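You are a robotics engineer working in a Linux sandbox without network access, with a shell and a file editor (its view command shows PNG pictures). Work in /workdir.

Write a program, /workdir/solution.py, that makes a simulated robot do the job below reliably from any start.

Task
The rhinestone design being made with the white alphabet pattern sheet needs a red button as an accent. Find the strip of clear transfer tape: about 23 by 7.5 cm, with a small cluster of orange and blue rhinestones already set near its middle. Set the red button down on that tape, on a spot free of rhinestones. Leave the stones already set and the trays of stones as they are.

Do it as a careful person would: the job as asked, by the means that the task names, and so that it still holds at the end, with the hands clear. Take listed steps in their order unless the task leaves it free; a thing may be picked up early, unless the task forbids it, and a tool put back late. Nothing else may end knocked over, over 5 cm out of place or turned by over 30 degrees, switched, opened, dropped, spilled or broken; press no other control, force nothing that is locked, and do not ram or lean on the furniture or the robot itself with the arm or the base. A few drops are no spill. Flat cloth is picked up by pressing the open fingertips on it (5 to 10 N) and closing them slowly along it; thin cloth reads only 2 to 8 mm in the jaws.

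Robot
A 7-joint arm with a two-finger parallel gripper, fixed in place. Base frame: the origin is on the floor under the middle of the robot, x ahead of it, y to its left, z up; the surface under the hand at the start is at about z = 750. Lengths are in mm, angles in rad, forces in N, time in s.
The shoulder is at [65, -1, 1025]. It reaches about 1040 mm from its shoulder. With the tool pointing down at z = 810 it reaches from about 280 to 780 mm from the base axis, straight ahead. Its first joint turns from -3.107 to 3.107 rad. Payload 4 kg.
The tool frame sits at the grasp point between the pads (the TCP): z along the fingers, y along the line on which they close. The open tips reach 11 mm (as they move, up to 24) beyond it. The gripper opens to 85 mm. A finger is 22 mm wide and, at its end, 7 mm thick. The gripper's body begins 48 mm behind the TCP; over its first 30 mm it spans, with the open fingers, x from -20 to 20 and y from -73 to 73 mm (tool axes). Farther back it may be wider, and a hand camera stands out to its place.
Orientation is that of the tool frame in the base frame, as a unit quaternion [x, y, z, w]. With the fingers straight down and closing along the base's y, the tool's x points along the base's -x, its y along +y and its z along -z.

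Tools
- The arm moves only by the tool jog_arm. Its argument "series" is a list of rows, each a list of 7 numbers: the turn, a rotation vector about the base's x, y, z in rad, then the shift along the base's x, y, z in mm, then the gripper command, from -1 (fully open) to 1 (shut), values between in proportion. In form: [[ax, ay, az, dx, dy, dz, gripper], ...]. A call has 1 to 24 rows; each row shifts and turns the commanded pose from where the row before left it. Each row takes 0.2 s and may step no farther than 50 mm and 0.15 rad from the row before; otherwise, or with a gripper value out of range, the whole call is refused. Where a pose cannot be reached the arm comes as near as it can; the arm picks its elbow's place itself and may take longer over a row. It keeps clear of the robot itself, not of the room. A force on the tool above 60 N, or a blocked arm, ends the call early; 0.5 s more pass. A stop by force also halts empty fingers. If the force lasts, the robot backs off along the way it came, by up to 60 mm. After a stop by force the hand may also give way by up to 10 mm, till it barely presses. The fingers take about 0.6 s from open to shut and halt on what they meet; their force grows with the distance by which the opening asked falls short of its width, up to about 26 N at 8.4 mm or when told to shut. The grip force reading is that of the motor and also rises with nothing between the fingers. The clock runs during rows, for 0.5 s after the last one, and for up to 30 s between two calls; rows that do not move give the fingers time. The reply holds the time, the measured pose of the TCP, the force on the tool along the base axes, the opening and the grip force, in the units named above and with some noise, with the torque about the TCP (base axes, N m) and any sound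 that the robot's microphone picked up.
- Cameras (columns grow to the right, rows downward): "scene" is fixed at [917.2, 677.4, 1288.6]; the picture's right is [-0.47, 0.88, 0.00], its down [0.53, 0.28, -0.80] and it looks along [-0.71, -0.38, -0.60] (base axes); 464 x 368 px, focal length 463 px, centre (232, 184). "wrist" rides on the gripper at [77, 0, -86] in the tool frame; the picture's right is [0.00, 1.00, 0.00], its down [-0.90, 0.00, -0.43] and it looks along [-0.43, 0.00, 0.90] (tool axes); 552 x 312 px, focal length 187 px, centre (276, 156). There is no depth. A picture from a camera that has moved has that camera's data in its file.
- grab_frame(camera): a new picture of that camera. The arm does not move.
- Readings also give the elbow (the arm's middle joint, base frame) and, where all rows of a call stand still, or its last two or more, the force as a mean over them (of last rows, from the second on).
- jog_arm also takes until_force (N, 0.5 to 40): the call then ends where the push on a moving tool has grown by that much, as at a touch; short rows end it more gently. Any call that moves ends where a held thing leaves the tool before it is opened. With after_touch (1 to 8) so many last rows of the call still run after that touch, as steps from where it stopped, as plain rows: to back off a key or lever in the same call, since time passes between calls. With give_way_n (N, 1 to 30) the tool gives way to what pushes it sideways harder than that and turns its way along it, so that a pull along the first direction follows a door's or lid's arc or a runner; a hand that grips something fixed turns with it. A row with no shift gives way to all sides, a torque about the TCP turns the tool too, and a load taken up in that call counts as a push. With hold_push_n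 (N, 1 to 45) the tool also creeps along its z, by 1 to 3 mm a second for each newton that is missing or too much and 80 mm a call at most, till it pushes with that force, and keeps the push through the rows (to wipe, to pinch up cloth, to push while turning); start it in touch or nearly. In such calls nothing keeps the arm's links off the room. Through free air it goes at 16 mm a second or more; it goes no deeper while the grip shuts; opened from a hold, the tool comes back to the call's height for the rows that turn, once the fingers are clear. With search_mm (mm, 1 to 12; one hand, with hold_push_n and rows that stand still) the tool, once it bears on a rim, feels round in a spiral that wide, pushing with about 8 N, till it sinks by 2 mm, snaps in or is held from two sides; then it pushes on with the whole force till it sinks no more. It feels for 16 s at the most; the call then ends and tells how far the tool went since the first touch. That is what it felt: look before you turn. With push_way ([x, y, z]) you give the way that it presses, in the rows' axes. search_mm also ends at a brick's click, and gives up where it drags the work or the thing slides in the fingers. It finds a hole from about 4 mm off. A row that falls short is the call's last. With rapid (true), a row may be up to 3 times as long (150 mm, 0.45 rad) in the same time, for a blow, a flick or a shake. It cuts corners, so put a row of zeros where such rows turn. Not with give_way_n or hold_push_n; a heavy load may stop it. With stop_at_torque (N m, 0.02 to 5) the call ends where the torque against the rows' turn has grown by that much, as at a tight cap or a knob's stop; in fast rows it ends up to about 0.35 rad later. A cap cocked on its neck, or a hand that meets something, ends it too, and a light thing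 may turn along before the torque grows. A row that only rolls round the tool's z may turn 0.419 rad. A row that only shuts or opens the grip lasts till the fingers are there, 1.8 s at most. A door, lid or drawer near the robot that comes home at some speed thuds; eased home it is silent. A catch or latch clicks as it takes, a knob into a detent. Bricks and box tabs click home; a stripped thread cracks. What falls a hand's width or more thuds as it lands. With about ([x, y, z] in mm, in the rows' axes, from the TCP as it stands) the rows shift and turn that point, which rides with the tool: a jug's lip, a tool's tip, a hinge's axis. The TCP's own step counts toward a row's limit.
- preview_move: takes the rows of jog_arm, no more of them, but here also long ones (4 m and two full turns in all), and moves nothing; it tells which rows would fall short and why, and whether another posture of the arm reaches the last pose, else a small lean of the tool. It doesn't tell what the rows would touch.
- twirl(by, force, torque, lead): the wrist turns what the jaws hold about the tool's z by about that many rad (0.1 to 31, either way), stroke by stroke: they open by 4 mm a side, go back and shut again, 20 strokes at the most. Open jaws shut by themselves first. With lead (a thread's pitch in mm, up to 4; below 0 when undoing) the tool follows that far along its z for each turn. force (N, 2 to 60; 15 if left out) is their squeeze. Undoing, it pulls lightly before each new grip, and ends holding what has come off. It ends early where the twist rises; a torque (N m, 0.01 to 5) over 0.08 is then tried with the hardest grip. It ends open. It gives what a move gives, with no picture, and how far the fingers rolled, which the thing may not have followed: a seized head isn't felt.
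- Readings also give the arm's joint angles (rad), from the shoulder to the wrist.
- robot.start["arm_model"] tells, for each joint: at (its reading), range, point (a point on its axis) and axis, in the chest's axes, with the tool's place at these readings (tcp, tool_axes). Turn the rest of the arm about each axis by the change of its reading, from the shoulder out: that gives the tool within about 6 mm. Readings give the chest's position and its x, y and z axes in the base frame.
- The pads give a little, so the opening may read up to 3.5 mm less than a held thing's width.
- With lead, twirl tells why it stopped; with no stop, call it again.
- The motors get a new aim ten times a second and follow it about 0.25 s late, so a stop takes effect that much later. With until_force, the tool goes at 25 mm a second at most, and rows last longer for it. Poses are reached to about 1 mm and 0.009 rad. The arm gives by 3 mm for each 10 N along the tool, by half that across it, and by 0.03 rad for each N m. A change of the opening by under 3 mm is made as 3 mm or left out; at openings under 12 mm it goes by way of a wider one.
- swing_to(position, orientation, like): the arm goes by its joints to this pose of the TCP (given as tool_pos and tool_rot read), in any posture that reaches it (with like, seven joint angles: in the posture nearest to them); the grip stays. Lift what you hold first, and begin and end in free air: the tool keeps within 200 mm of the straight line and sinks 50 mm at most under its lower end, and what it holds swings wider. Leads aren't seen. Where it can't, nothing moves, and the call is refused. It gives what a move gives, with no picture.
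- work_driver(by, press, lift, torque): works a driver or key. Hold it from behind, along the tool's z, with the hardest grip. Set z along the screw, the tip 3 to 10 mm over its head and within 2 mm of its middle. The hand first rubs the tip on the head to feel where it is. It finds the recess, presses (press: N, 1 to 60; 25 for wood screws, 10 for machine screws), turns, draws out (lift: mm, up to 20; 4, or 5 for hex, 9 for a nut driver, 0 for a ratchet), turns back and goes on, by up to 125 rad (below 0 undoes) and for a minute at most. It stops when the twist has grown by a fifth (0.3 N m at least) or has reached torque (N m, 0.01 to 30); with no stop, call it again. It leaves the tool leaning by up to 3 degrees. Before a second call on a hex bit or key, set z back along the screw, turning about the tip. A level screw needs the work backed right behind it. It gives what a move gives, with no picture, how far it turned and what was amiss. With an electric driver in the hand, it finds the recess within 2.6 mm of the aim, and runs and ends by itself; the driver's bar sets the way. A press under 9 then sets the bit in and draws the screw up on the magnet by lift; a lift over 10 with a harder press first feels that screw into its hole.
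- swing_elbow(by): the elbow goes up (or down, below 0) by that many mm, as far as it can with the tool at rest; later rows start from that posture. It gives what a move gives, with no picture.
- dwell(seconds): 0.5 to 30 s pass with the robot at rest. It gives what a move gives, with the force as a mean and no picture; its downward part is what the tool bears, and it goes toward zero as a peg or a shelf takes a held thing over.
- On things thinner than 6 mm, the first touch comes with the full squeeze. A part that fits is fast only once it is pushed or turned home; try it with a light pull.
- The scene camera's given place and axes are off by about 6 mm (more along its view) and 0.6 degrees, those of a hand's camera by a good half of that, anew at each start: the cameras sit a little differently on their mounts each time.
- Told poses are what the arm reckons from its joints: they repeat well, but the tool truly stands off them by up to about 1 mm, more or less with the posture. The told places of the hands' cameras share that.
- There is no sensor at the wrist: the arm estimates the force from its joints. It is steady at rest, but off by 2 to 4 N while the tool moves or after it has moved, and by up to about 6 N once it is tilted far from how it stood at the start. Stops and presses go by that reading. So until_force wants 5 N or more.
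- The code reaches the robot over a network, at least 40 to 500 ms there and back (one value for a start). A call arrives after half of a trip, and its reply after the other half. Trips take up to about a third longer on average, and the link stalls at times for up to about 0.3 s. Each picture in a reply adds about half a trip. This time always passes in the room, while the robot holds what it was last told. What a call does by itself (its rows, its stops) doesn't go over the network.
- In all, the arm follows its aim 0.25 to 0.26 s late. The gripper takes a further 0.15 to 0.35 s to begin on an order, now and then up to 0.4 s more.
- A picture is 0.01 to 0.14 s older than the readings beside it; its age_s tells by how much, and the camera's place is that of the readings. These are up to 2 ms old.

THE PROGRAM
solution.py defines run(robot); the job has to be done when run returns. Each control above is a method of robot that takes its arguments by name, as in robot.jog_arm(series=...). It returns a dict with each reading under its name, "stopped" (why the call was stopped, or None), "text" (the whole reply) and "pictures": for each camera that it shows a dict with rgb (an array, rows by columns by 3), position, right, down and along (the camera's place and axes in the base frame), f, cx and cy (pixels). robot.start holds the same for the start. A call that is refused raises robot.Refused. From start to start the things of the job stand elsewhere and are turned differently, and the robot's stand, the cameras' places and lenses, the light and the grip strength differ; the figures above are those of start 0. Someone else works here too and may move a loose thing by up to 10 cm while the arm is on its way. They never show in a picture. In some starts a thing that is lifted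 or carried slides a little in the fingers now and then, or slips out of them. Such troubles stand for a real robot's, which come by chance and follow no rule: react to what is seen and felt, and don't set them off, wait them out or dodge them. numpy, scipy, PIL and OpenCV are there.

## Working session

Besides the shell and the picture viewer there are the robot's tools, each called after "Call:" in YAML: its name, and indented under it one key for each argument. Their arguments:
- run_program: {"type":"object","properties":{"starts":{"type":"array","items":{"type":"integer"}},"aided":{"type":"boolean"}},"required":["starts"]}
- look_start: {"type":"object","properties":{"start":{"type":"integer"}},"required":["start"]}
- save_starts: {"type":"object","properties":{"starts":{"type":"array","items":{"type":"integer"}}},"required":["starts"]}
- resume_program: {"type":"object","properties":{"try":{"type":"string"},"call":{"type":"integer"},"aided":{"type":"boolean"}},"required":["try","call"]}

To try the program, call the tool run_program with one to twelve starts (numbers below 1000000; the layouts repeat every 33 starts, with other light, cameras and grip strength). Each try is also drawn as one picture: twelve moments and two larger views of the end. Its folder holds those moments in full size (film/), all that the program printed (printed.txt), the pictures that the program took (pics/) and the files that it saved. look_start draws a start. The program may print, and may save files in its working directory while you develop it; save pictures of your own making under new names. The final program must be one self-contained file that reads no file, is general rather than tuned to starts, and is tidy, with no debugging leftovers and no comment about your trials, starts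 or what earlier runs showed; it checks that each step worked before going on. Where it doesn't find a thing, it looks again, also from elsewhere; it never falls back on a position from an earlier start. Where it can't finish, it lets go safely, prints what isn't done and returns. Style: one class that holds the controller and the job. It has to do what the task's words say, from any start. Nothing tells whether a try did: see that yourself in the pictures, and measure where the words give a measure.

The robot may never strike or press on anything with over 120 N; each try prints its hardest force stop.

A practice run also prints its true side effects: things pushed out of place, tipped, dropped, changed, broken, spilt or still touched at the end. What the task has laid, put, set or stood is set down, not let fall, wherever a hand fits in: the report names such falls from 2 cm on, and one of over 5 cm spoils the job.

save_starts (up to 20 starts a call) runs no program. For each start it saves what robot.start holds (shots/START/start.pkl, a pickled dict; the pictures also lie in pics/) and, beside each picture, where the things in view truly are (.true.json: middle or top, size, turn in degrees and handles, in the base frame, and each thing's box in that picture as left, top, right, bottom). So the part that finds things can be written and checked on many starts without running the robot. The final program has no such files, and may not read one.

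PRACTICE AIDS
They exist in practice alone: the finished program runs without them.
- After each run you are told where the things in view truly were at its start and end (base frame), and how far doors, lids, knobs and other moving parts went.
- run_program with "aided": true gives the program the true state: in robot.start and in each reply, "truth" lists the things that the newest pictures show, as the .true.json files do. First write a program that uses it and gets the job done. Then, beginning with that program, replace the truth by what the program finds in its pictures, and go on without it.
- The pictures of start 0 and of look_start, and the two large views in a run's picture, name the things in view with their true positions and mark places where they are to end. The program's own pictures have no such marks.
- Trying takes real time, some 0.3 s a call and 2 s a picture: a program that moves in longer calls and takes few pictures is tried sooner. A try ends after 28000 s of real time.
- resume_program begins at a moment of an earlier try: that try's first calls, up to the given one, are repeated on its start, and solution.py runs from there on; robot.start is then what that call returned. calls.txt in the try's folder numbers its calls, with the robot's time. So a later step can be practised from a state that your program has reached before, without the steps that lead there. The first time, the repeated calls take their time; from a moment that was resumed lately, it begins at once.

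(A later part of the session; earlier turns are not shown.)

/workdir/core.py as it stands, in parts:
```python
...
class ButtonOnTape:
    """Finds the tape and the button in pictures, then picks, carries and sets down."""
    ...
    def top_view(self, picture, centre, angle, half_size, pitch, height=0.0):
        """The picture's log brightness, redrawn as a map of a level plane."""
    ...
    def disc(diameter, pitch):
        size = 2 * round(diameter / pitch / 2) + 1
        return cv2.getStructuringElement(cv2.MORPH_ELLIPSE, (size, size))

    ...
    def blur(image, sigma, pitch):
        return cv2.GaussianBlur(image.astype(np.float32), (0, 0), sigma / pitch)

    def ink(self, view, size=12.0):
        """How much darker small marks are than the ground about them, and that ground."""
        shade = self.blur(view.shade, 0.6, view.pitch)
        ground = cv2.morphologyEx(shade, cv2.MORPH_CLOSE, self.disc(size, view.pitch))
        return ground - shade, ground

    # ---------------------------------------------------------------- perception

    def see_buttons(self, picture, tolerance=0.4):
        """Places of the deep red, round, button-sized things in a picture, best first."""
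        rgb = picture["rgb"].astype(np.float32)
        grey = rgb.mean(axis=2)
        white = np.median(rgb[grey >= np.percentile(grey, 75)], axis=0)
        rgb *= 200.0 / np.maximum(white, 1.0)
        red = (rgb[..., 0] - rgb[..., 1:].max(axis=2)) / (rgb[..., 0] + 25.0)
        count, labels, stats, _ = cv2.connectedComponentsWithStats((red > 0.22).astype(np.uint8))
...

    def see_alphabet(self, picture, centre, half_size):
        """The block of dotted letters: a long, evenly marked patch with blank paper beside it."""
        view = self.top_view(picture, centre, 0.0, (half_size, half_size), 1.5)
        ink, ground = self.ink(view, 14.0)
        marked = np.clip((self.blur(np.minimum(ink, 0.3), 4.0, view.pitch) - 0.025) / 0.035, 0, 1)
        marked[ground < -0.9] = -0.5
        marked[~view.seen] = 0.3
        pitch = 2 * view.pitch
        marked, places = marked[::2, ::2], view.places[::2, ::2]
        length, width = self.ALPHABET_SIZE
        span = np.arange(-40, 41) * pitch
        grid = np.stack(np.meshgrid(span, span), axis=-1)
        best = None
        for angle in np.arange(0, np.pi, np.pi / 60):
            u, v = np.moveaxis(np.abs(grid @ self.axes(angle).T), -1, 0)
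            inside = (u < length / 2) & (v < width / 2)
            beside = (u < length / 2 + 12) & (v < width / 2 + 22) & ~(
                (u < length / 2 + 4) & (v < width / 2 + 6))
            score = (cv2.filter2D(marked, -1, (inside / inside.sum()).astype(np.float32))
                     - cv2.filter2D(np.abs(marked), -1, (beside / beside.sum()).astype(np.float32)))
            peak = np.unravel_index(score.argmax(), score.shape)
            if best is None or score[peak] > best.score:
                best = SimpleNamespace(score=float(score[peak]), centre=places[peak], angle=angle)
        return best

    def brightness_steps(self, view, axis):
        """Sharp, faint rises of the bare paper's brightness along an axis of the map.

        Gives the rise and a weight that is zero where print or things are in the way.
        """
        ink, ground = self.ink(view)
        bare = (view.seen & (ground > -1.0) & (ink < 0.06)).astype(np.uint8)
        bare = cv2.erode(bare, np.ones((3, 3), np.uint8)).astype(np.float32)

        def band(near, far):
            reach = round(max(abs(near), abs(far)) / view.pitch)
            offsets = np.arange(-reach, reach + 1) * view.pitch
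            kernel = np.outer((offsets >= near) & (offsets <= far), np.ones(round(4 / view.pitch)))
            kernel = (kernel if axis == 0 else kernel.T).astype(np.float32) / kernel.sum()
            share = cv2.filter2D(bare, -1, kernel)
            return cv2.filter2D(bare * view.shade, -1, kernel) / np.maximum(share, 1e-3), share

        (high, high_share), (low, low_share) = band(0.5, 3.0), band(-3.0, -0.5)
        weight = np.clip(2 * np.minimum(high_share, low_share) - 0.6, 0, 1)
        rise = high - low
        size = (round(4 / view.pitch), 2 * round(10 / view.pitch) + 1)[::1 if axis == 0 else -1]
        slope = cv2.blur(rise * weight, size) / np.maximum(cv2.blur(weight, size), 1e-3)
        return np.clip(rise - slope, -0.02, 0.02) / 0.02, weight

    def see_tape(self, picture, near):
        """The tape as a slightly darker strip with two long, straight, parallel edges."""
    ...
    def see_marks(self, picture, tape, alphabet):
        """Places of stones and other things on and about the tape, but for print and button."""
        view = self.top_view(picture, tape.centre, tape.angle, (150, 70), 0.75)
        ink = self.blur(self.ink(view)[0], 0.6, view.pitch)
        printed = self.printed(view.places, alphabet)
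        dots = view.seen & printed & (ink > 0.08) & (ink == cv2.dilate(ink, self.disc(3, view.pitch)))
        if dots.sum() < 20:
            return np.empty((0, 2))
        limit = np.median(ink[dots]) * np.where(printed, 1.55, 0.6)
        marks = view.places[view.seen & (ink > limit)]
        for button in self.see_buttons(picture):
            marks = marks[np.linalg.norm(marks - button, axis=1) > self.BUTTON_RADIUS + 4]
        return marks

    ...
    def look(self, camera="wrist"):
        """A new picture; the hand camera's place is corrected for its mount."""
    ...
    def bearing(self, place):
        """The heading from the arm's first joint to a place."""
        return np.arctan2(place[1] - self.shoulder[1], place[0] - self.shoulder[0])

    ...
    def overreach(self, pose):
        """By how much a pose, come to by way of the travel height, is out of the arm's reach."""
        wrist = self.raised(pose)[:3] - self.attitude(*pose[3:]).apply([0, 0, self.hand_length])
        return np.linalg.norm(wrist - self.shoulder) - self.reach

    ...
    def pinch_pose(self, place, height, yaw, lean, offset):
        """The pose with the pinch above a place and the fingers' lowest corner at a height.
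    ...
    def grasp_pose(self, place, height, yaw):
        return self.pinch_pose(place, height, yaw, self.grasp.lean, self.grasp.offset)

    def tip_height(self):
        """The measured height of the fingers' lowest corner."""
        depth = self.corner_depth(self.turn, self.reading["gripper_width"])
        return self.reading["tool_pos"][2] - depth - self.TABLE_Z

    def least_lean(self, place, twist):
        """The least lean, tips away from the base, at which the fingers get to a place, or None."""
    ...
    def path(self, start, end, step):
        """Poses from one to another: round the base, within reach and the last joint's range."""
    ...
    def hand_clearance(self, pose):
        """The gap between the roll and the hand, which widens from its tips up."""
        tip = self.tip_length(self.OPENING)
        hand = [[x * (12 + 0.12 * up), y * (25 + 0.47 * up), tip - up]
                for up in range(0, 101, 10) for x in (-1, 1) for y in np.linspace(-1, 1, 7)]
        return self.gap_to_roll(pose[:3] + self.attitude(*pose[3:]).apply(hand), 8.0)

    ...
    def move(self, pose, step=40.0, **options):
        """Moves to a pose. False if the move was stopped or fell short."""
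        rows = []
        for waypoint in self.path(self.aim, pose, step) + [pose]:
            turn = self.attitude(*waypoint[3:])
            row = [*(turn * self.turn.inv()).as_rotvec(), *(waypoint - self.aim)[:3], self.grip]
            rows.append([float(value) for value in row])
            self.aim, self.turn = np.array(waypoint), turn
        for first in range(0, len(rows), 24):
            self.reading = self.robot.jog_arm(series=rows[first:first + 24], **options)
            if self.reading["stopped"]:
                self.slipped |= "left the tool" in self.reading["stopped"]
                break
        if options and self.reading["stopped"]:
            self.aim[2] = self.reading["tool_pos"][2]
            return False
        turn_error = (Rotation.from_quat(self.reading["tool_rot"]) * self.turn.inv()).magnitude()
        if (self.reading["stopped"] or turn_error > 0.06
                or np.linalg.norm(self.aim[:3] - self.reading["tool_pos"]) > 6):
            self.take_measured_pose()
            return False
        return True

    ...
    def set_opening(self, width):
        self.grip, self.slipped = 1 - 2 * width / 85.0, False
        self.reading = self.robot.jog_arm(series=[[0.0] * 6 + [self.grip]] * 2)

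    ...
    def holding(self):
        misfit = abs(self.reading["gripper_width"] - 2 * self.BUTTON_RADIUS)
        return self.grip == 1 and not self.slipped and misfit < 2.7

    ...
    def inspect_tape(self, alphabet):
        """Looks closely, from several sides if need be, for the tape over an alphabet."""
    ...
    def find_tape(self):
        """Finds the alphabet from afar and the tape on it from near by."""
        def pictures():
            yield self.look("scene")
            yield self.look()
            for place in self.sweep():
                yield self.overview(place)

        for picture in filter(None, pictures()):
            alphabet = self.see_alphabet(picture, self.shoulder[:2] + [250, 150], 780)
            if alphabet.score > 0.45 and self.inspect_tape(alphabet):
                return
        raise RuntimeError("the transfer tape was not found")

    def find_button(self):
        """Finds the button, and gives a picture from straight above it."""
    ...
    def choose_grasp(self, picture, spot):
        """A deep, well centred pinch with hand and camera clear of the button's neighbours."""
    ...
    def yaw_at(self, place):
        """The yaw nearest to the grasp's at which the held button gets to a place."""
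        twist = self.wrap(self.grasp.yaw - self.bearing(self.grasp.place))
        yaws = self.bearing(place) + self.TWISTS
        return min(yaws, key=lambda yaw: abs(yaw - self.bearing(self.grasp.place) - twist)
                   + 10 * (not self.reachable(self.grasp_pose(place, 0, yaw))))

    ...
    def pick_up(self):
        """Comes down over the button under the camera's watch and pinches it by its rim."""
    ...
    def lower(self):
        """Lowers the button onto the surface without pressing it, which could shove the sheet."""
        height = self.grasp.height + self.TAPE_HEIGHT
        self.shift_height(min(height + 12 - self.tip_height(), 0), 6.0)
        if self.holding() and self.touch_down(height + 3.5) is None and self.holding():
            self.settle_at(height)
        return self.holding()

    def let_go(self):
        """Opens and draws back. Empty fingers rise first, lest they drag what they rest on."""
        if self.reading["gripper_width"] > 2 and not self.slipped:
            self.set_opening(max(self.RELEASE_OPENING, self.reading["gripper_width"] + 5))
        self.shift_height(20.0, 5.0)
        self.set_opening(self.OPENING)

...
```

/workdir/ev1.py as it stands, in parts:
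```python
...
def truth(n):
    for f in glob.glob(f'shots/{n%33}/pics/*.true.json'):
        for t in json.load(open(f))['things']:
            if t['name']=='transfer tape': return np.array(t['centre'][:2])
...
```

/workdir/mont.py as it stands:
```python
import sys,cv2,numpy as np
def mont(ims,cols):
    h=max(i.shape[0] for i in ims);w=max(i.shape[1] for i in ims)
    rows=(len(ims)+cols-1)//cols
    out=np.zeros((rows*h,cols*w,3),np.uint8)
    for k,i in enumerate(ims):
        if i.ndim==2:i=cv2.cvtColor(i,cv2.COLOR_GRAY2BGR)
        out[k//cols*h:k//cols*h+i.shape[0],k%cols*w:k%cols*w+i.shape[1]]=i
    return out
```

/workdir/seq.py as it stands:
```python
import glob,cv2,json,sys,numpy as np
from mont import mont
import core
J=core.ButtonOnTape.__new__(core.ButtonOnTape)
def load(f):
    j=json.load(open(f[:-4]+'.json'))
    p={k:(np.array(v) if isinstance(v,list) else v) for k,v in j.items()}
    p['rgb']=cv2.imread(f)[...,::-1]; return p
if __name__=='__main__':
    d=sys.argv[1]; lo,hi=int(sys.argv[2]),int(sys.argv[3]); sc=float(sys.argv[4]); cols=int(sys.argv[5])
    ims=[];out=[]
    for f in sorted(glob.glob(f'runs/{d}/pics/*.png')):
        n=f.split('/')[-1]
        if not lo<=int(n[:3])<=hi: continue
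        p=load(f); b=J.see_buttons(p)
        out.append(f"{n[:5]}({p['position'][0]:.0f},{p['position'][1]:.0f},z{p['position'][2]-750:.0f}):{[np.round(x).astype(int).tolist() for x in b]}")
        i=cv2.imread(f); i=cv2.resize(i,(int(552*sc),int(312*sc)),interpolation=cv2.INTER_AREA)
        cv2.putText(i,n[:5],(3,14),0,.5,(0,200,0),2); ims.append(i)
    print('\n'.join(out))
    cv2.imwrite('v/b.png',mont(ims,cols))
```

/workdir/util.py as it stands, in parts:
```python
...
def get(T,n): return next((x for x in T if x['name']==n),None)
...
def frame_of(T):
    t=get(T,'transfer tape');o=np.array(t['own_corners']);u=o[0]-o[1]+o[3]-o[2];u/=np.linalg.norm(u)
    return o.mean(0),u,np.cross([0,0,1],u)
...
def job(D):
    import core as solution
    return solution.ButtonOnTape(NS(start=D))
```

View /workdir/runs/018_start1005/pics/002_scene.png

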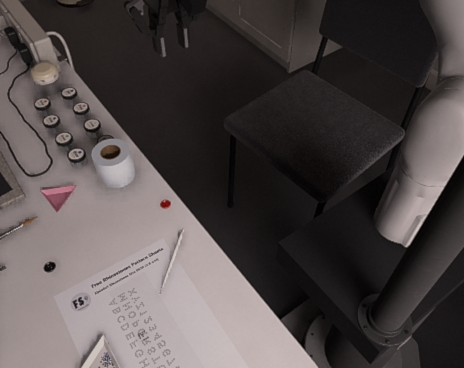

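```bash
cd /workdir && cp core.py core_v4.py && python - <<'E'
s=open('core.py').read()
def rep(a,b):
    global s
    assert s.count(a)==1,(s.count(a),a); s=s.replace(a,b)
rep('''    def see_alphabet(self, picture, centre, half_size):
        """The block of dotted letters: a long, evenly marked patch with blank paper beside it."""
''','''    def see_alphabet(self, picture, centre, half_size, ruled_out=()):
        """The block of dotted letters: a long, faintly marked patch with blank paper beside it."""
''')
rep('''        marked[ground < -0.9] = -0.5
        marked[~view.seen] = 0.3
''','''        marked[(ground < -0.9) | (ink > 0.9)] = -0.5
        marked[~view.seen] = 0.3
        for place in ruled_out:
            marked[np.linalg.norm(view.places - place, axis=2) < 70] = 0.0
''')
rep('''    def brightness_steps(self, view, axis):''','''    def is_dotted_paper(self, picture, alphabet):
        """Whether a close picture shows the letters' many small dots on evenly bright paper."""
        view = self.top_view(picture, alphabet.centre, alphabet.angle,
                             np.array(self.ALPHABET_SIZE) / 2, 0.75)
        ink, ground = self.ink(view)
        dots = self.dots(view, self.blur(ink, 0.6, view.pitch))
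        return dots.sum() > 130 and np.ptp(np.percentile(ground[view.seen], [8, 95])) < 0.6

    def brightness_steps(self, view, axis):''')
rep('''        dots = view.seen & printed & (ink > 0.08) & (ink == cv2.dilate(ink, self.disc(3, view.pitch)))
''','''        dots = printed & self.dots(view, ink)
''')
rep('''    # ---------------------------------------------------------------- perception
''','''    def dots(self, view, ink):
        """The middles of small dark marks."""
        return view.seen & (ink > 0.08) & (ink == cv2.dilate(ink, self.disc(3, view.pitch)))

    # ---------------------------------------------------------------- perception
''')
open('core.py','w').write(s)
E
cat > ev2.py <<'E'
import glob,cv2,json,sys,re,pickle,numpy as np
from multiprocessing import Pool
from seq import load
import core, core_v4
J=core.ButtonOnTape.__new__(core.ButtonOnTape); K=core_v4.ButtonOnTape.__new__(core_v4.ButtonOnTape)
from ev1 import truth
def one(f):
    n=int(re.search(r'(?:start|shots/)(\d+)',f).group(1)); T=truth(n); p=load(f)
    r=[]
    for M in (K,J):
        a=M.see_alphabet(p,np.array([315,150.]),780); r+=[round(np.linalg.norm(a.centre-T)),round(a.score,2)]
    b=J.see_alphabet(p,np.array([315,150.]),780,[T+d for d in ([0,0],[70,0],[-70,0],[0,70],[0,-70])])
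    return (f,*r,round(b.score,2))
if __name__=='__main__':
    fs=sorted(glob.glob('shots/*/pics/000_scene.png'))+sorted(glob.glob('runs/01[78]_*/pics/000_scene.png'))+sorted(glob.glob('runs/00[78]_*/pics/000_scene.png'))
    with Pool(2) as P: R=P.map(one,fs)
    A=np.array([r[1:] for r in R]); print(len(A))
    for r in R:
        if r[1]>70 or r[3]>70 or r[4]<0.5 or r[5]>0.45: print(*r)
    print('old false',((A[:,0]>70)&(A[:,1]>.45)).sum(),'new false',((A[:,2]>70)&(A[:,3]>.45)).sum())
E
time python ev2.py
```

```text
76
shots/1/pics/000_scene.png 20 0.97 20 0.97 0.51
shots/10/pics/000_scene.png 18 0.87 18 0.87 0.46
shots/13/pics/000_scene.png 22 0.8 22 0.79 0.6
shots/14/pics/000_scene.png 9 0.96 9 0.96 0.47
shots/16/pics/000_scene.png 46 0.87 46 0.87 0.49
shots/17/pics/000_scene.png 21 0.81 21 0.81 0.48
shots/18/pics/000_scene.png 16 0.96 16 0.96 0.5
shots/19/pics/000_scene.png 21 0.98 21 0.98 0.49
shots/2/pics/000_scene.png 18 0.87 18 0.87 0.51
shots/20/pics/000_scene.png 16 0.95 16 0.95 0.56
shots/22/pics/000_scene.png 27 0.95 27 0.94 0.49
shots/26/pics/000_scene.png 22 0.96 22 0.96 0.57
shots/3/pics/000_scene.png 19 0.76 19 0.76 0.5
shots/31/pics/000_scene.png 24 0.93 24 0.93 0.53
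shots/32/pics/000_scene.png 25 0.8 25 0.8 0.47
shots/5/pics/000_scene.png 10 0.79 10 0.79 0.52
shots/7/pics/000_scene.png 16 0.78 16 0.78 0.48
shots/8/pics/000_scene.png 20 0.94 20 0.94 0.52
shots/9/pics/000_scene.png 51 0.7 51 0.7 0.54
runs/017_start54/pics/000_scene.png 22 0.95 22 0.95 0.47
runs/017_start55/pics/000_scene.png 27 0.88 27 0.88 0.51
runs/017_start56/pics/000_scene.png 29 0.82 29 0.82 0.5
runs/017_start57/pics/000_scene.png 17 0.69 17 0.69 0.46
runs/017_start59/pics/000_scene.png 25 0.71 25 0.71 0.49
runs/017_start61/pics/000_scene.png 34 0.94 34 0.94 0.51
runs/017_start62/pics/000_scene.png 22 0.73 22 0.73 0.5
runs/017_start63/pics/000_scene.png 5 0.94 5 0.94 0.56
runs/017_start64/pics/000_scene.png 26 0.94 26 0.94 0.48
runs/017_start71/pics/000_scene.png 19 0.92 19 0.92 0.48
runs/018_start1000/pics/000_scene.png 22 0.79 22 0.79 0.52
runs/018_start1002/pics/000_scene.png 18 0.97 18 0.96 0.51
runs/018_start1003/pics/000_scene.png 16 0.85 16 0.85 0.48
runs/018_start1005/pics/000_scene.png 595 0.64 50 0.6 0.59
runs/018_start1009/pics/000_scene.png 13 0.77 13 0.77 0.54
runs/018_start990/pics/000_scene.png 23 0.93 23 0.93 0.51
runs/018_start992/pics/000_scene.png 20 0.9 20 0.9 0.48
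runs/018_start993/pics/000_scene.png 21 0.7 21 0.7 0.6
runs/018_start994/pics/000_scene.png 16 0.77 16 0.77 0.49
runs/018_start996/pics/000_scene.png 17 0.98 17 0.97 0.52
runs/018_start997/pics/000_scene.png 18 0.94 18 0.93 0.53
runs/018_start999/pics/000_scene.png 23 0.82 23 0.82 0.56
runs/007_start32/pics/000_scene.png 25 0.8 25 0.8 0.47
runs/007_start7/pics/000_scene.png 16 0.78 16 0.78 0.48
runs/008_start39/pics/000_scene.png 22 0.84 22 0.84 0.48
runs/008_start42/pics/000_scene.png 26 0.8 26 0.8 0.46
runs/008_start43/pics/000_scene.png 16 0.81 16 0.81 0.46
runs/008_start45/pics/000_scene.png 25 0.82 25 0.82 0.55
runs/008_start46/pics/000_scene.png 28 0.92 28 0.92 0.48
runs/008_start47/pics/000_scene.png 22 0.8 22 0.8 0.59
runs/008_start48/pics/000_scene.png 5 0.79 5 0.79 0.47
runs/008_start52/pics/000_scene.png 32 0.74 32 0.74 0.53
old false 1 new false 0
real	3m2.605s
user	5m40.042s
sys	0m4.557s
```

```bash
cd /workdir && python - <<'E'
s=open('core.py').read()
def rep(a,b):
    global s
    assert s.count(a)==1,(s.count(a),a); s=s.replace(a,b)
rep('''                return False
            tape = self.see_tape(picture, alphabet)
''','''                return False
            if not self.is_dotted_paper(picture, alphabet):
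                continue
            tape = self.see_tape(picture, alphabet)
''')
rep('''            alphabet = self.see_alphabet(picture, self.shoulder[:2] + [250, 150], 780)
            if alphabet.score > 0.45 and self.inspect_tape(alphabet):
                return
''','''            ruled_out = []
            while len(ruled_out) < 2:
                alphabet = self.see_alphabet(picture, self.shoulder[:2] + [250, 150], 780, ruled_out)
                if alphabet.score < 0.45:
                    break
                if self.inspect_tape(alphabet):
                    return
                ruled_out.append(alphabet.centre)
''')
open('core.py','w').write(s)
E
cat util.py | head -40; cat > ev3.py <<'E'
import glob,cv2,json,sys,re,pickle,numpy as np
from multiprocessing import Pool
from seq import load
import core
J=core.ButtonOnTape.__new__(core.ButtonOnTape)
from ev1 import truth
def one(d):
    n=int(d.split('start')[1]); T=truth(n); out=[]; seen=set()
    for f in sorted(glob.glob(d+'/pics/*_wrist.png'))[1:]:
        j=json.load(open(f[:-4]+'.json')); h=j['position'][2]-750
        k=round(h/60)
        if h<172 or (k in seen and n!=1005) : continue
        seen.add(k); p=load(f)
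        if n==1005 and h>200: continue
        a=J.see_alphabet(p,p['position'][:2] if h<200 else T,200)
        v=J.top_view(p,a.centre,a.angle,np.array(J.ALPHABET_SIZE)/2,.75); ink,g=J.ink(v)
        out.append((n,round(h),round(np.linalg.norm(a.centre-T)),round(a.score,2),int(J.dots(v,J.blur(ink,.6,.75)).sum()),round(float(np.ptp(np.percentile(g[v.seen],[8,95]))),2),bool(J.is_dotted_paper(p,a))))
    return out
if __name__=='__main__':
    with Pool(2) as P: R=sum(P.map(one,sorted(glob.glob('runs/01[78]_*')+glob.glob('runs/00[78]_*'))),[])
    A=np.array(R,float)
    for nm,m in (('close',(A[:,1]<200)&(A[:,2]<40)),('far',(A[:,1]>200)&(A[:,2]<40))): print(nm,m.sum(),A[m].min(0),np.median(A[m],axis=0),A[m].max(0))
    print([r for r in R if r[2]>=40])
E
python ev3.py
```

```text
import pickle,json,numpy as np,cv2
from mont import mont
def load(s):
    D=pickle.load(open(f'shots/{s}/start.pkl','rb'))
    T=[]
    for c in ['scene','wrist']:
        for x in json.load(open(f'shots/{s}/pics/000_{c}.true.json'))['things']:
            if not any(y['name']==x['name'] and y['centre']==x['centre'] for y in T):T.append(x)
    return D,T
def get(T,n): return next((x for x in T if x['name']==n),None)
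def proj(p,P):
    d=np.asarray(P,float)-np.asarray(p['position']);z=d@np.asarray(p['along'])
    return np.stack([p['cx']+p['f']*(d@np.asarray(p['right']))/z,p['cy']+p['f']*(d@np.asarray(p['down']))/z],-1)
def ortho(p,x0,x1,y0,y1,res,z=750):
    X,Y=np.meshgrid(np.arange(x0,x1,res),np.arange(y1,y0,-res))
    uv=proj(p,np.stack([X,Y,np.full_like(X,z,dtype=float)],-1)).astype(np.float32)-.5
    return cv2.remap(p['rgb'],uv[...,0],uv[...,1],cv2.INTER_CUBIC)
import glob,os
def runpics(d):
    out=[]
    for f in sorted(glob.glob(d+'/pics/*.png')):
        p=json.load(open(f[:-4]+'.json'));p={k:(np.array(v) if isinstance(v,list) else v) for k,v in p.items()}
        p['rgb']=cv2.imread(f)[...,::-1].copy();p['name']=os.path.basename(f)[:-4];out.append(p)
    return out
def frame_of(T):
    t=get(T,'transfer tape');o=np.array(t['own_corners']);u=o[0]-o[1]+o[3]-o[2];u/=np.linalg.norm(u)
    return o.mean(0),u,np.cross([0,0,1],u)
def ortho2(p,c,u,hx,hy,res):
    v=np.cross([0,0,1],u)
    A,B=np.meshgrid(np.arange(-hx,hx,res),np.arange(hy,-hy,-res))
    uv=proj(p,c+A[...,None]*u+B[...,None]*v).astype(np.float32)-.5
    return cv2.remap(p['rgb'],uv[...,0],uv[...,1],cv2.INTER_LINEAR)
SS=[0,1,4,5,7,8,11,17,23,25,30,32]
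from types import SimpleNamespace as NS
def job(D):
    import core as solution
    return solution.ButtonOnTape(NS(start=D))
close 42 [0.00e+00 1.78e+02 1.30e+01 6.10e-01 2.25e+02 5.00e-02 1.00e+00] [5.450e+01 1.800e+02 2.100e+01 7.700e-01 2.795e+02 8.000e-02 1.000e+00] [1.009e+03 1.810e+02 2.700e+01 9.300e-01 3.010e+02 2.000e-01 1.000e+00]
far 22 [1.10e+01 2.79e+02 1.40e+01 5.10e-01 8.10e+01 5.00e-02 0.00e+00] [5.250e+01 2.875e+02 2.000e+01 7.050e-01 1.540e+02 8.000e-02 1.000e+00] [1.009e+03 2.960e+02 2.900e+01 8.600e-01 2.270e+02 1.700e-01 1.000e+00]
[(0, 281, 56, 0.53, 132, 0.08, True), (32, 280, 211, 0.29, 38, 0.86, False), (4, 279, 221, 0.43, 26, 0.67, False), (7, 279, 219, 0.47, 12, 0.57, False), (39, 279, 203, 0.33, 17, 0.29, False), (45, 281, 218, 0.52, 28, 0.57, False), (47, 280, 215, 0.17, 37, 0.5, False), (49, 279, 222, 0.44, 27, 0.4, False), (55, 296, 142, 0.42, 66, 1.01, False), (56, 296, 219, 0.49, 26, 0.54, False), (59, 295, 225, 0.45, 21, 0.49, False), (61, 294, 147, 0.31, 97, 0.99, False), (62, 295, 135, 0.36, 65, 0.57, False), (63, 295, 208, 0.25, 18, 0.58, False), (74, 295, 222, 0.47, 19, 0.81, False), (1002, 295, 191, 0.36, 26, 0.41, False), (1005, 180, 565, 0.59, 72, 0.97, False), (1005, 180, 567, 0.59, 79, 0.94, False), (1005, 179, 565, 0.59, 89, 0.96, False), (1005, 179, 564, 0.59, 78, 0.95, False), (1005, 180, 564, 0.59, 80, 0.91, False), (993, 295, 200, 0.55, 14, 0.86, False), (994, 295, 219, 0.49, 41, 0.26, False), (996, 296, 205, 0.37, 57, 0.27, False), (997, 295, 219, 0.5, 50, 0.55, False)]
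```

```bash
cd /workdir && cat > plan1.py <<'E'
import numpy as np, sys, pickle
from util import *
from multiprocessing import Pool
# things in the tape's axes (from layout 0): centre, radius
def layout(n):
    D,T=load(n); c,u,v=frame_of(T); ang=np.arctan2(u[1],u[0])
    return D,T,c[:2],np.array([u[:2],v[:2]]),ang
D0,T0,c0,A0,_=layout(0)
loc=lambda p:(np.array(p,float)-c0)@A0.T
ROLL=loc((685,385))
OBST=[(loc(p),r) for p,r in (((685,385),37),((696,497),30),((763,368),19),((763,435),19),((353,591),30),((276,642),30),((400,449),4),((443,399),4),((486,349),4),((420,425),4),((465,374),4),((670,672),8),((667,600),8),((607,705),8))]
EDGE=loc((500,322))[1]
def setup(n):
    D,T,c,A,ang=layout(n); J=job(D)
    J.tape=NS(centre=c,angle=ang); J.rolls=[c+ROLL@A]
    J.note_roll=lambda *a:None
    J.see_clutter=lambda *a:(np.zeros((1,2)),np.zeros(1))
    b=get(T,'button'); bs=[x for x in T if x['name']=='button' and abs(abs(x['yaw'])-180)>.5 and abs(x['yaw']-90)>.5]
    return J,c,A,np.array(bs[0]['centre'][:2])
def samples(n,c,A,b,count):
    rng=np.random.default_rng(n); out=[]
    while len(out)<count:
        a=rng.uniform(0,7); p=b+rng.uniform(50,100)*np.array([np.cos(a),np.sin(a)]); q=(p-c)@A.T
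        if all(np.linalg.norm(q-o)>r+16 for o,r in OBST) and q[1]>EDGE+15: out.append(p)
    return out
def one(n):
    try: J,c,A,b=setup(n)
    except IndexError: return []
    spot=c+np.array([49,0])@A; R=[]
    for p in samples(n,c,A,b,30):
        J.button=p
        try: g=J.grasp=J.choose_grasp(None,spot)
        except RuntimeError: R.append((n,*p,np.linalg.norm(p-J.rolls[0]),-99,9,0,0)); continue
        pose=J.pinch_pose(p,0,g.yaw,g.lean,g.offset); gap=J.hand_clearance(pose)
        dl=11*abs(np.tan(g.lean))+g.offset*np.tan(g.lean)
        J.aim=pose+[0,0,20,0,0]; goal=J.grasp_pose(spot,20,J.yaw_at(spot))
        lg=min(8,J.hand_clearance(J.aim)-1,J.hand_clearance(goal)-1)
        bl=any(J.hand_clearance(x)<lg for x in J.path(J.aim,goal,10.))
        R.append((n,*p,np.linalg.norm(p-J.rolls[0]),gap,dl,bl,g.lean))
    return R
if __name__=='__main__':
    with Pool(2) as P: R=np.array(sum(P.map(one,range(33)),[]))
    np.save('plan1.npy',R); np.set_printoptions(precision=2,suppress=True,linewidth=150)
    print(len(R),'none',(R[:,4]==-99).mean(),'gap<0',((R[:,4]<0)&(R[:,4]>-99)).mean(),'dl>1.3',((R[:,5]>1.3)&(R[:,5]<9)).mean(),'blocked',R[:,6].mean())
    print(R[(R[:,4]<0)|(R[:,5]>1.3)|(R[:,6]>0)])
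E
time python plan1.py
```

```text
960 none 0.003125 gap<0 0.004166666666666667 dl>1.3 0.008333333333333333 blocked 0.004166666666666667
[[  0.   652.75 428.38  54.05  -2.09   1.39   0.    -0.19]
 [  0.   672.34 439.68  56.12 -99.     9.     0.     0.  ]
 [  0.   687.14 438.23  53.27 -99.     9.     0.     0.  ]
 [  8.   559.17 657.33 174.26  63.98   1.36   0.     0.37]
 [  8.   570.04 654.52 170.18  60.65   1.4    0.     0.38]
 [  9.   607.1  480.99  53.79  -3.29   1.78   0.    -0.16]
 [ 10.   652.05 580.14 100.68   7.43   1.44   0.     0.39]
 [ 10.   641.94 557.07  83.95   3.35   1.44   0.     0.39]
 [ 10.   686.55 547.99  63.01 -99.     9.     0.     0.  ]
 [ 13.   656.84 433.89  58.36   5.06   0.8    1.    -0.11]
 [ 14.   461.38 719.37 421.76 309.85   1.32   0.     0.36]
 [ 17.   606.76 284.07  55.38   5.53   0.     1.     0.  ]
 [ 21.   651.42 445.08  62.28   3.72   0.46   1.     0.13]
 [ 21.   654.65 444.23  62.4    3.66   0.46   1.     0.13]
 [ 27.   576.24 541.41  57.08  -4.76   0.64   0.     0.18]
 [ 31.   651.15 489.87  64.47  -1.08   1.44   0.     0.39]]
real	0m45.721s
user	1m24.837s
sys	0m0.121s
```

```bash
cd /workdir && ls runs/018_start990/pics | grep png | head -8 && python seq.py 018_start990 9 19 0.9 2
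```

```text
000_scene.png
000_wrist.png
002_scene.png
006_wrist.png
010_wrist.png
014_wrist.png
017_wrist.png
021_wrist.png
010_w(610,416,z295):[[605, 409]]
014_w(543,460,z146):[[607, 416]]
017_w(542,461,z122):[]
```

```bash
cd /workdir && python seq.py 018_start990 17 24 1.5 2; python - <<'E'
import sys; sys.path.insert(0,'/workdir')
from plan1 import *
J,c,A,b=setup(0); print(J.shoulder,J.reach,J.hand_length,J.camera_mount)
for p in ([690,450],[672,440],[687,438]):
    p=np.array(p,float); print(p,'over',J.overreach(J.pinch_pose(p,0,J.bearing(p),0,0)))
    for tw in J.TWISTS[::2]:
        l=J.least_lean(p,tw)
        if l is None: continue
        o=-7.5*np.sign(l); pose=J.pinch_pose(p,0,J.bearing(p)+tw,l,o)
        print(f"  tw{np.degrees(tw):.0f} l{l:.2f} gap{J.hand_clearance(pose):.0f}",end='')
    print()
E
```

```text
017_w(542,461,z122):[]
021_w(602,413,z296):[[691, 445]]
023_w(689,448,z295):[[691, 445]]
[  60.     0.  1024.9] 727.2132808743345 309.6000645994766 [ 77.2  -0.4 -86. ]
[690. 450.] over 61.3598027846507
  tw-165 l-0.22 gap-14  tw-150 l-0.24 gap-8  tw-135 l-0.30 gap-9  tw-120 l-0.44 gap-17  tw-60 l0.44 gap-13  tw-45 l0.30 gap-25  tw-30 l0.24 gap-19  tw-15 l0.22 gap-36  tw0 l0.21 gap-20  tw15 l0.22 gap-14  tw30 l0.24 gap-8  tw45 l0.30 gap-9  tw60 l0.44 gap-17  tw120 l-0.44 gap-13  tw135 l-0.30 gap-25  tw150 l-0.24 gap-19  tw165 l-0.22 gap-36
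[672. 440.] over 41.286236543497694
  tw-165 l-0.16 gap-25  tw-150 l-0.17 gap-16  tw-135 l-0.21 gap-12  tw-120 l-0.29 gap-16  tw-60 l0.29 gap-15  tw-45 l0.21 gap-29  tw-30 l0.17 gap-29  tw-15 l0.16 gap-24  tw0 l0.15 gap-36  tw15 l0.16 gap-25  tw30 l0.17 gap-16  tw45 l0.21 gap-12  tw60 l0.29 gap-16  tw120 l-0.29 gap-15  tw135 l-0.21 gap-29  tw150 l-0.17 gap-29  tw165 l-0.16 gap-24
[687. 438.] over 52.15858689575691
  tw-165 l-0.19 gap-20  tw-150 l-0.21 gap-15  tw-135 l-0.26 gap-17  tw-120 l-0.37 gap-25  tw-60 l0.37 gap-24  tw-45 l0.26 gap-34  tw-30 l0.21 gap-23  tw-15 l0.19 gap-36  tw0 l0.19 gap-30  tw15 l0.19 gap-20  tw30 l0.21 gap-15  tw45 l0.26 gap-17  tw60 l0.37 gap-25  tw120 l-0.37 gap-24  tw135 l-0.26 gap-34  tw150 l-0.21 gap-23  tw165 l-0.19 gap-36
```

View /workdir/v/b.png

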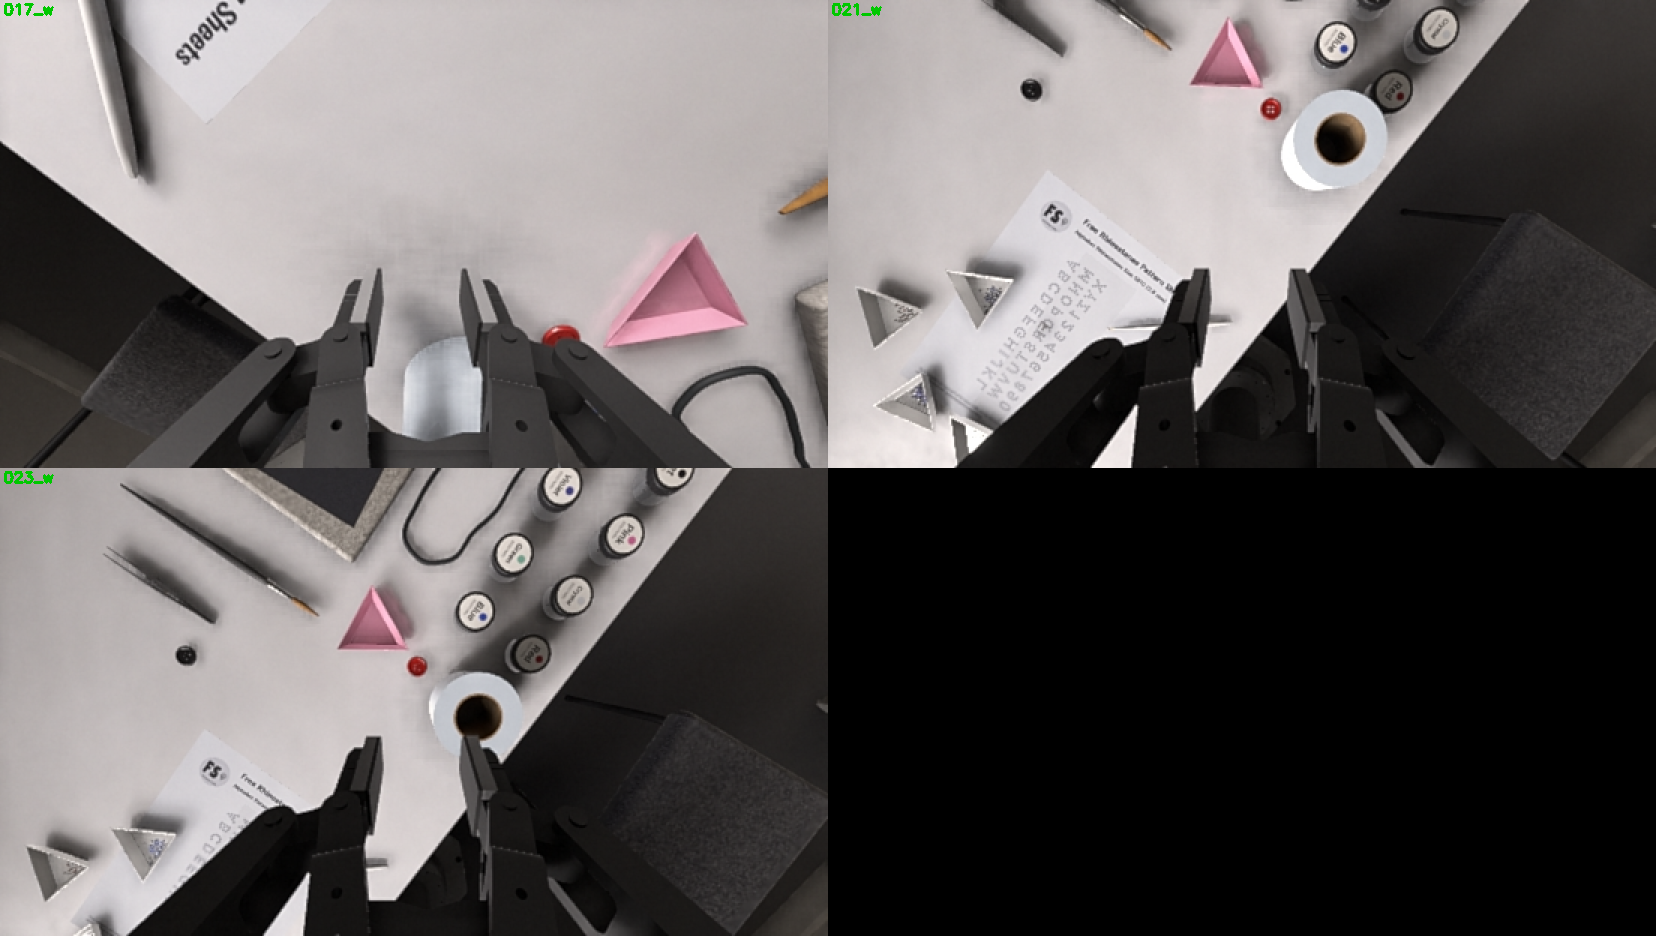

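```bash
cd /workdir && cat > exp4.py <<'E'


def run(robot):
    J = ButtonOnTape(robot)
    J.set_opening(36)
    J.button = J.see_buttons(robot.start["pictures"]["scene"])[0]
    J.tape = SimpleNamespace(centre=J.button)
    J.find_button()
    home = J.button.copy()
    cases = [(0, 0)] + [(l, o) for l in (0.35, 0.55, 0.75) for o in (-7.5, -9, -10, -11.5)] + [(-0.4, 9), (-0.4, 10), (0, -10)]
    J.travel = lambda p: J.move(p)
    for l, o in cases:
        J.grasp = SimpleNamespace(place=J.button, yaw=J.bearing(J.button), lean=l, offset=o, height=0, confirmed=False)
        try:
            J.move(J.grasp_pose(J.button, 45, J.grasp.yaw))
            J.pick_up()
            at = J.button.copy()
            w0 = J.reading["gripper_width"]
            a = J.aim.copy(); a[:2] += home - J.button
            J.move(a + [20, 0, 0, 0, 0], 20.0); J.move(a, 20.0)
            J.look()
            res = f"w {w0} -> {J.reading['gripper_width']} held {J.holding()}"
            if J.holding(): res += f" low {J.lower()} h {J.tip_height() - J.grasp.height:.1f}"
        except RuntimeError as e:
            res = f"{e} w {J.reading['gripper_width']}"
        J.let_go()
        J.move(J.pinch_pose(J.button, 60, J.grasp.yaw, max(l, 0), 0))
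        b = J.see_buttons(J.look())
        print(l, o, "g", round(G[0], 1), "pinch", round(J.grasp.height - G[0], 1), res, np.round(b[0] - home, 0) if b else None)
        if b: J.button = b[0]
G = [0]
_t = ButtonOnTape.touch_down
def _td(s, lo):
    r = _t(s, lo)
    if lo < 0 and r is not None: G[0] = r
    return r
ButtonOnTape.touch_down = _td
E
cat core.py exp4.py > solution.py && python -c "import solution"
```

```text
(no output)
```

Call:
run_program:
  starts: [25,7]

```text
start 25: the program ran to its end; ended at 525 s after 422 calls; force stops 0; side effects: none; picture: runs/019_start25/film.png
truly, at the start (base frame, mm): button middle [510.0, 212.0, 752.0], turned 49.0 degrees; transfer tape middle [762.0, 41.0, 750.0], its own corners [[732.0, 155.0, 750.0], [725.0, -71.0, 750.0], [793.0, -73.0, 750.0], [800.0, 153.0, 750.0]], 100% lying open; tweezer leg middle [552.0, 302.0, 754.0], turned to -0.0 degrees (shut 0.0, open 4.0); tweezers middle [545.0, 307.0, 754.0], turned -90.0 degrees; button middle [636.0, 260.0, 752.0], turned -90.0 degrees; tray of orange stones middle [608.0, -24.0, 755.0], turned 44.0 degrees; tray of blue stones middle [658.0, 53.0, 756.0], turned 179.0 degrees; stone brush middle [578.0, 370.0, 755.0], turned 2.0 degrees; pattern sheet middle [750.0, 50.0, 750.0], its own corners [[652.0, 203.0, 750.0], [638.0, -94.0, 750.0], [848.0, -103.0, 750.0], [862.0, 193.0, 750.0]], 100% lying open; yellow sorting tray middle [519.0, -195.0, 755.0], turned -70.0 degrees; tray of purple stones middle [664.0, -113.0, 755.0], turned -139.0 degrees
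truly, at the end (base frame, mm): button middle [510.0, 213.0, 752.0], turned 51.0 degrees; transfer tape middle [762.0, 41.0, 750.0], its own corners [[732.0, 155.0, 750.0], [725.0, -71.0, 750.0], [793.0, -73.0, 750.0], [800.0, 153.0, 750.0]], 100% lying open; tweezer leg middle [552.0, 302.0, 754.0], turned to -0.0 degrees (shut 0.0, open 4.0); tweezers middle [545.0, 307.0, 754.0], turned -90.0 degrees; button middle [636.0, 260.0, 752.0], turned -90.0 degrees; stone brush middle [578.0, 370.0, 755.0], turned 2.0 degrees; tray of blue stones middle [658.0, 53.0, 756.0], turned 179.0 degrees; tray of orange stones middle [608.0, -24.0, 755.0], turned 44.0 degrees; pattern sheet middle [750.0, 50.0, 750.0], its own corners [[652.0, 203.0, 750.0], [638.0, -94.0, 750.0], [848.0, -103.0, 750.0], [862.0, 193.0, 750.0]], 100% lying open; pink sorting tray middle [753.0, 396.0, 755.0], turned 5.0 degrees; tray of purple stones middle [664.0, -113.0, 755.0], turned -139.0 degrees; black patch middle [580.0, 578.0, 762.0], its own corners [[485.0, 695.0, 762.0], [506.0, 446.0, 762.0], [676.0, 461.0, 762.0], [654.0, 710.0, 762.0]], 100% lying open; pressing mat middle [580.0, 580.0, 756.0], turned -90.0 degrees; roll of transfer tape middle [865.0, 385.0, 784.0], turned -90.0 degrees; yellow sorting tray middle [519.0, -195.0, 755.0], turned -70.0 degrees; tray of green stones middle [744.0, -103.0, 755.0], turned 157.0 degrees
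truly, parts that move: tweezer leg turns from 0 (shut) to 4 (open) degrees: -0 at the start, -0 to -0 on the way, -0 at the end
0 0 g -0.4 pinch 0.0 w 21.7 -> 20.3 held True low False h 18.4 [ 0. -0.]
0.35 -7.5 g -0.4 pinch -0.1 w 21.3 -> 21.3 held True low True h 2.0 [1. 1.]
0.35 -9 g -0.5 pinch 0.1 w 21.7 -> 21.7 held True low True h 1.5 [-1.  0.]
0.35 -10 g -0.5 pinch -0.1 the button slipped out as it was lifted w 0.0 [1. 0.]
0.35 -11.5 g -0.5 pinch 0.2 w 21.7 -> 21.7 held True low True h 1.2 [0. 1.]
0.55 -7.5 g -0.5 pinch -0.0 w 21.3 -> 21.3 held True low True h 1.4 [-1.  0.]
0.55 -9 g -0.6 pinch 0.4 w 21.7 -> 21.7 held True low True h 1.5 [-0.  0.]
0.55 -10 g -0.5 pinch -0.0 w 21.7 -> 21.7 held True low True h 1.5 [-1.  1.]
0.55 -11.5 g -0.4 pinch -0.1 w 21.7 -> 21.7 held True low True h 1.2 [ 0. -0.]
0.75 -7.5 g -0.6 pinch -0.1 w 21.3 -> 21.3 held True low True h 1.6 [-0.  1.]
0.75 -9 g -0.5 pinch 0.3 w 21.3 -> 21.3 held True low True h 1.7 [-0. -0.]
0.75 -10 g -0.7 pinch 0.2 w 21.3 -> 21.3 held True low False h 12.5 [1. 0.]
0.75 -11.5 g -0.6 pinch -0.1 w 21.7 -> 21.7 held True low True h 1.6 [-0. -0.]
-0.4 9 g -0.2 pinch 0.0 w 21.7 -> 21.7 held True low True h 1.9 [ 1. -0.]
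-0.4 10 g -0.1 pinch 0.2 w 21.3 -> 21.3 held True low True h 1.4 [1. 0.]
0 -10 g -0.5 pinch 0.0 w 21.7 -> 21.7 held True low True h 1.5 [0. 1.]

start 7: the program ran to its end; ended at 532 s after 403 calls; force stops 0; side effects: none; picture: runs/019_start7/film.png
truly, at the start (base frame, mm): button middle [445.0, 464.0, 752.0], turned 99.0 degrees; transfer tape middle [241.0, 438.0, 750.0], its own corners [[355.0, 468.0, 750.0], [129.0, 475.0, 750.0], [127.0, 407.0, 750.0], [353.0, 400.0, 750.0]], 100% lying open; roll of transfer tape middle [585.0, 335.0, 784.0], turned 180.0 degrees; pot lid middle [663.0, 318.0, 772.0], turned 180.0 degrees; wax picker middle [343.0, 349.0, 753.0], turned 131.0 degrees; pot lid middle [727.0, 320.0, 772.0], turned 180.0 degrees; pot lid middle [663.0, 385.0, 772.0], turned 180.0 degrees
truly, at the end (base frame, mm): button middle [444.0, 463.0, 752.0], turned 101.0 degrees; transfer tape middle [241.0, 438.0, 750.0], its own corners [[355.0, 468.0, 750.0], [129.0, 475.0, 750.0], [127.0, 407.0, 750.0], [353.0, 400.0, 750.0]], 100% lying open; button middle [460.0, 595.0, 752.0], turned 180.0 degrees; pink sorting tray middle [596.0, 447.0, 755.0], turned -85.0 degrees; wax picker middle [343.0, 349.0, 753.0], turned 131.0 degrees; roll of transfer tape middle [585.0, 335.0, 784.0], turned 180.0 degrees; stone brush middle [570.0, 622.0, 755.0], turned -88.0 degrees; tweezer leg middle [503.0, 647.0, 754.0], turned to -0.0 degrees (shut 0.0, open 4.0); tweezers middle [508.0, 655.0, 754.0], turned 180.0 degrees; pattern sheet middle [250.0, 450.0, 750.0], its own corners [[403.0, 548.0, 750.0], [107.0, 562.0, 750.0], [97.0, 352.0, 750.0], [394.0, 338.0, 750.0]], 100% lying open; tray of blue stones middle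 [253.0, 541.0, 756.0], turned 89.0 degrees; pot lid middle [663.0, 385.0, 772.0], turned 180.0 degrees; blue stone pot middle [663.0, 385.0, 761.0], turned 180.0 degrees; red stone pot middle [663.0, 318.0, 761.0], turned 180.0 degrees; tray of orange stones middle [176.0, 592.0, 755.0], turned -46.0 degrees; pot lid middle [727.0, 320.0, 772.0], turned 180.0 degrees
truly, parts that move: tweezer leg turns from 0 (shut) to 4 (open) degrees: -0 at the start, -0 to -0 on the way, -0 at the end
0 0 g -0.8 pinch 0.2 w 21.5 -> 21.5 held True low True h 1.5 [-1. -0.]
0.35 -7.5 g -0.7 pinch -0.1 w 21.5 -> 21.5 held True low True h 1.4 [-0. -0.]
0.35 -9 g -0.9 pinch -0.0 w 21.5 -> 21.5 held True low True h 1.4 [-0. -0.]
0.35 -10 g -0.8 pinch 0.1 w 21.2 -> 0.0 held False [ 6. -4.]
0.35 -11.5 g -0.7 pinch 0.0 w 21.5 -> 21.5 held True low True h 2.0 [-0.  0.]
0.55 -7.5 g -1.1 pinch 0.3 w 21.5 -> 21.5 held True low True h 1.4 [-1.  1.]
0.55 -9 g -0.8 pinch -0.0 w 21.2 -> 21.2 held True low False h 5.3 [ 8. -3.]
0.55 -10 g -1.0 pinch 0.2 w 21.2 -> 21.2 held True low True h 1.5 [-0.  0.]
0.55 -11.5 g -1.0 pinch 0.2 w 21.2 -> 21.2 held True low True h 1.8 [-0. -0.]
0.75 -7.5 g -1.0 pinch 0.3 w 21.2 -> 21.2 held True low True h 1.9 [0. 1.]
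0.75 -9 g -0.8 pinch 0.2 w 21.2 -> 21.2 held True low True h 1.6 [-1. -0.]
0.75 -10 g -0.7 pinch 0.0 w 21.2 -> 21.2 held True low False h 9.9 [-2.  0.]
0.75 -11.5 g -0.8 pinch 0.4 w 21.5 -> 21.5 held True low True h 1.6 [-1.  0.]
-0.4 9 g -0.7 pinch -0.1 w 21.5 -> 21.5 held True low False h 13.3 [ -3. -10.]
-0.4 10 g -0.9 pinch 0.3 w 21.5 -> 21.5 held True low True h 1.9 [-1. -1.]
0 -10 g -0.3 pinch 0.2 w 21.5 -> 21.5 held True low True h 1.6 [-1.  0.]
```

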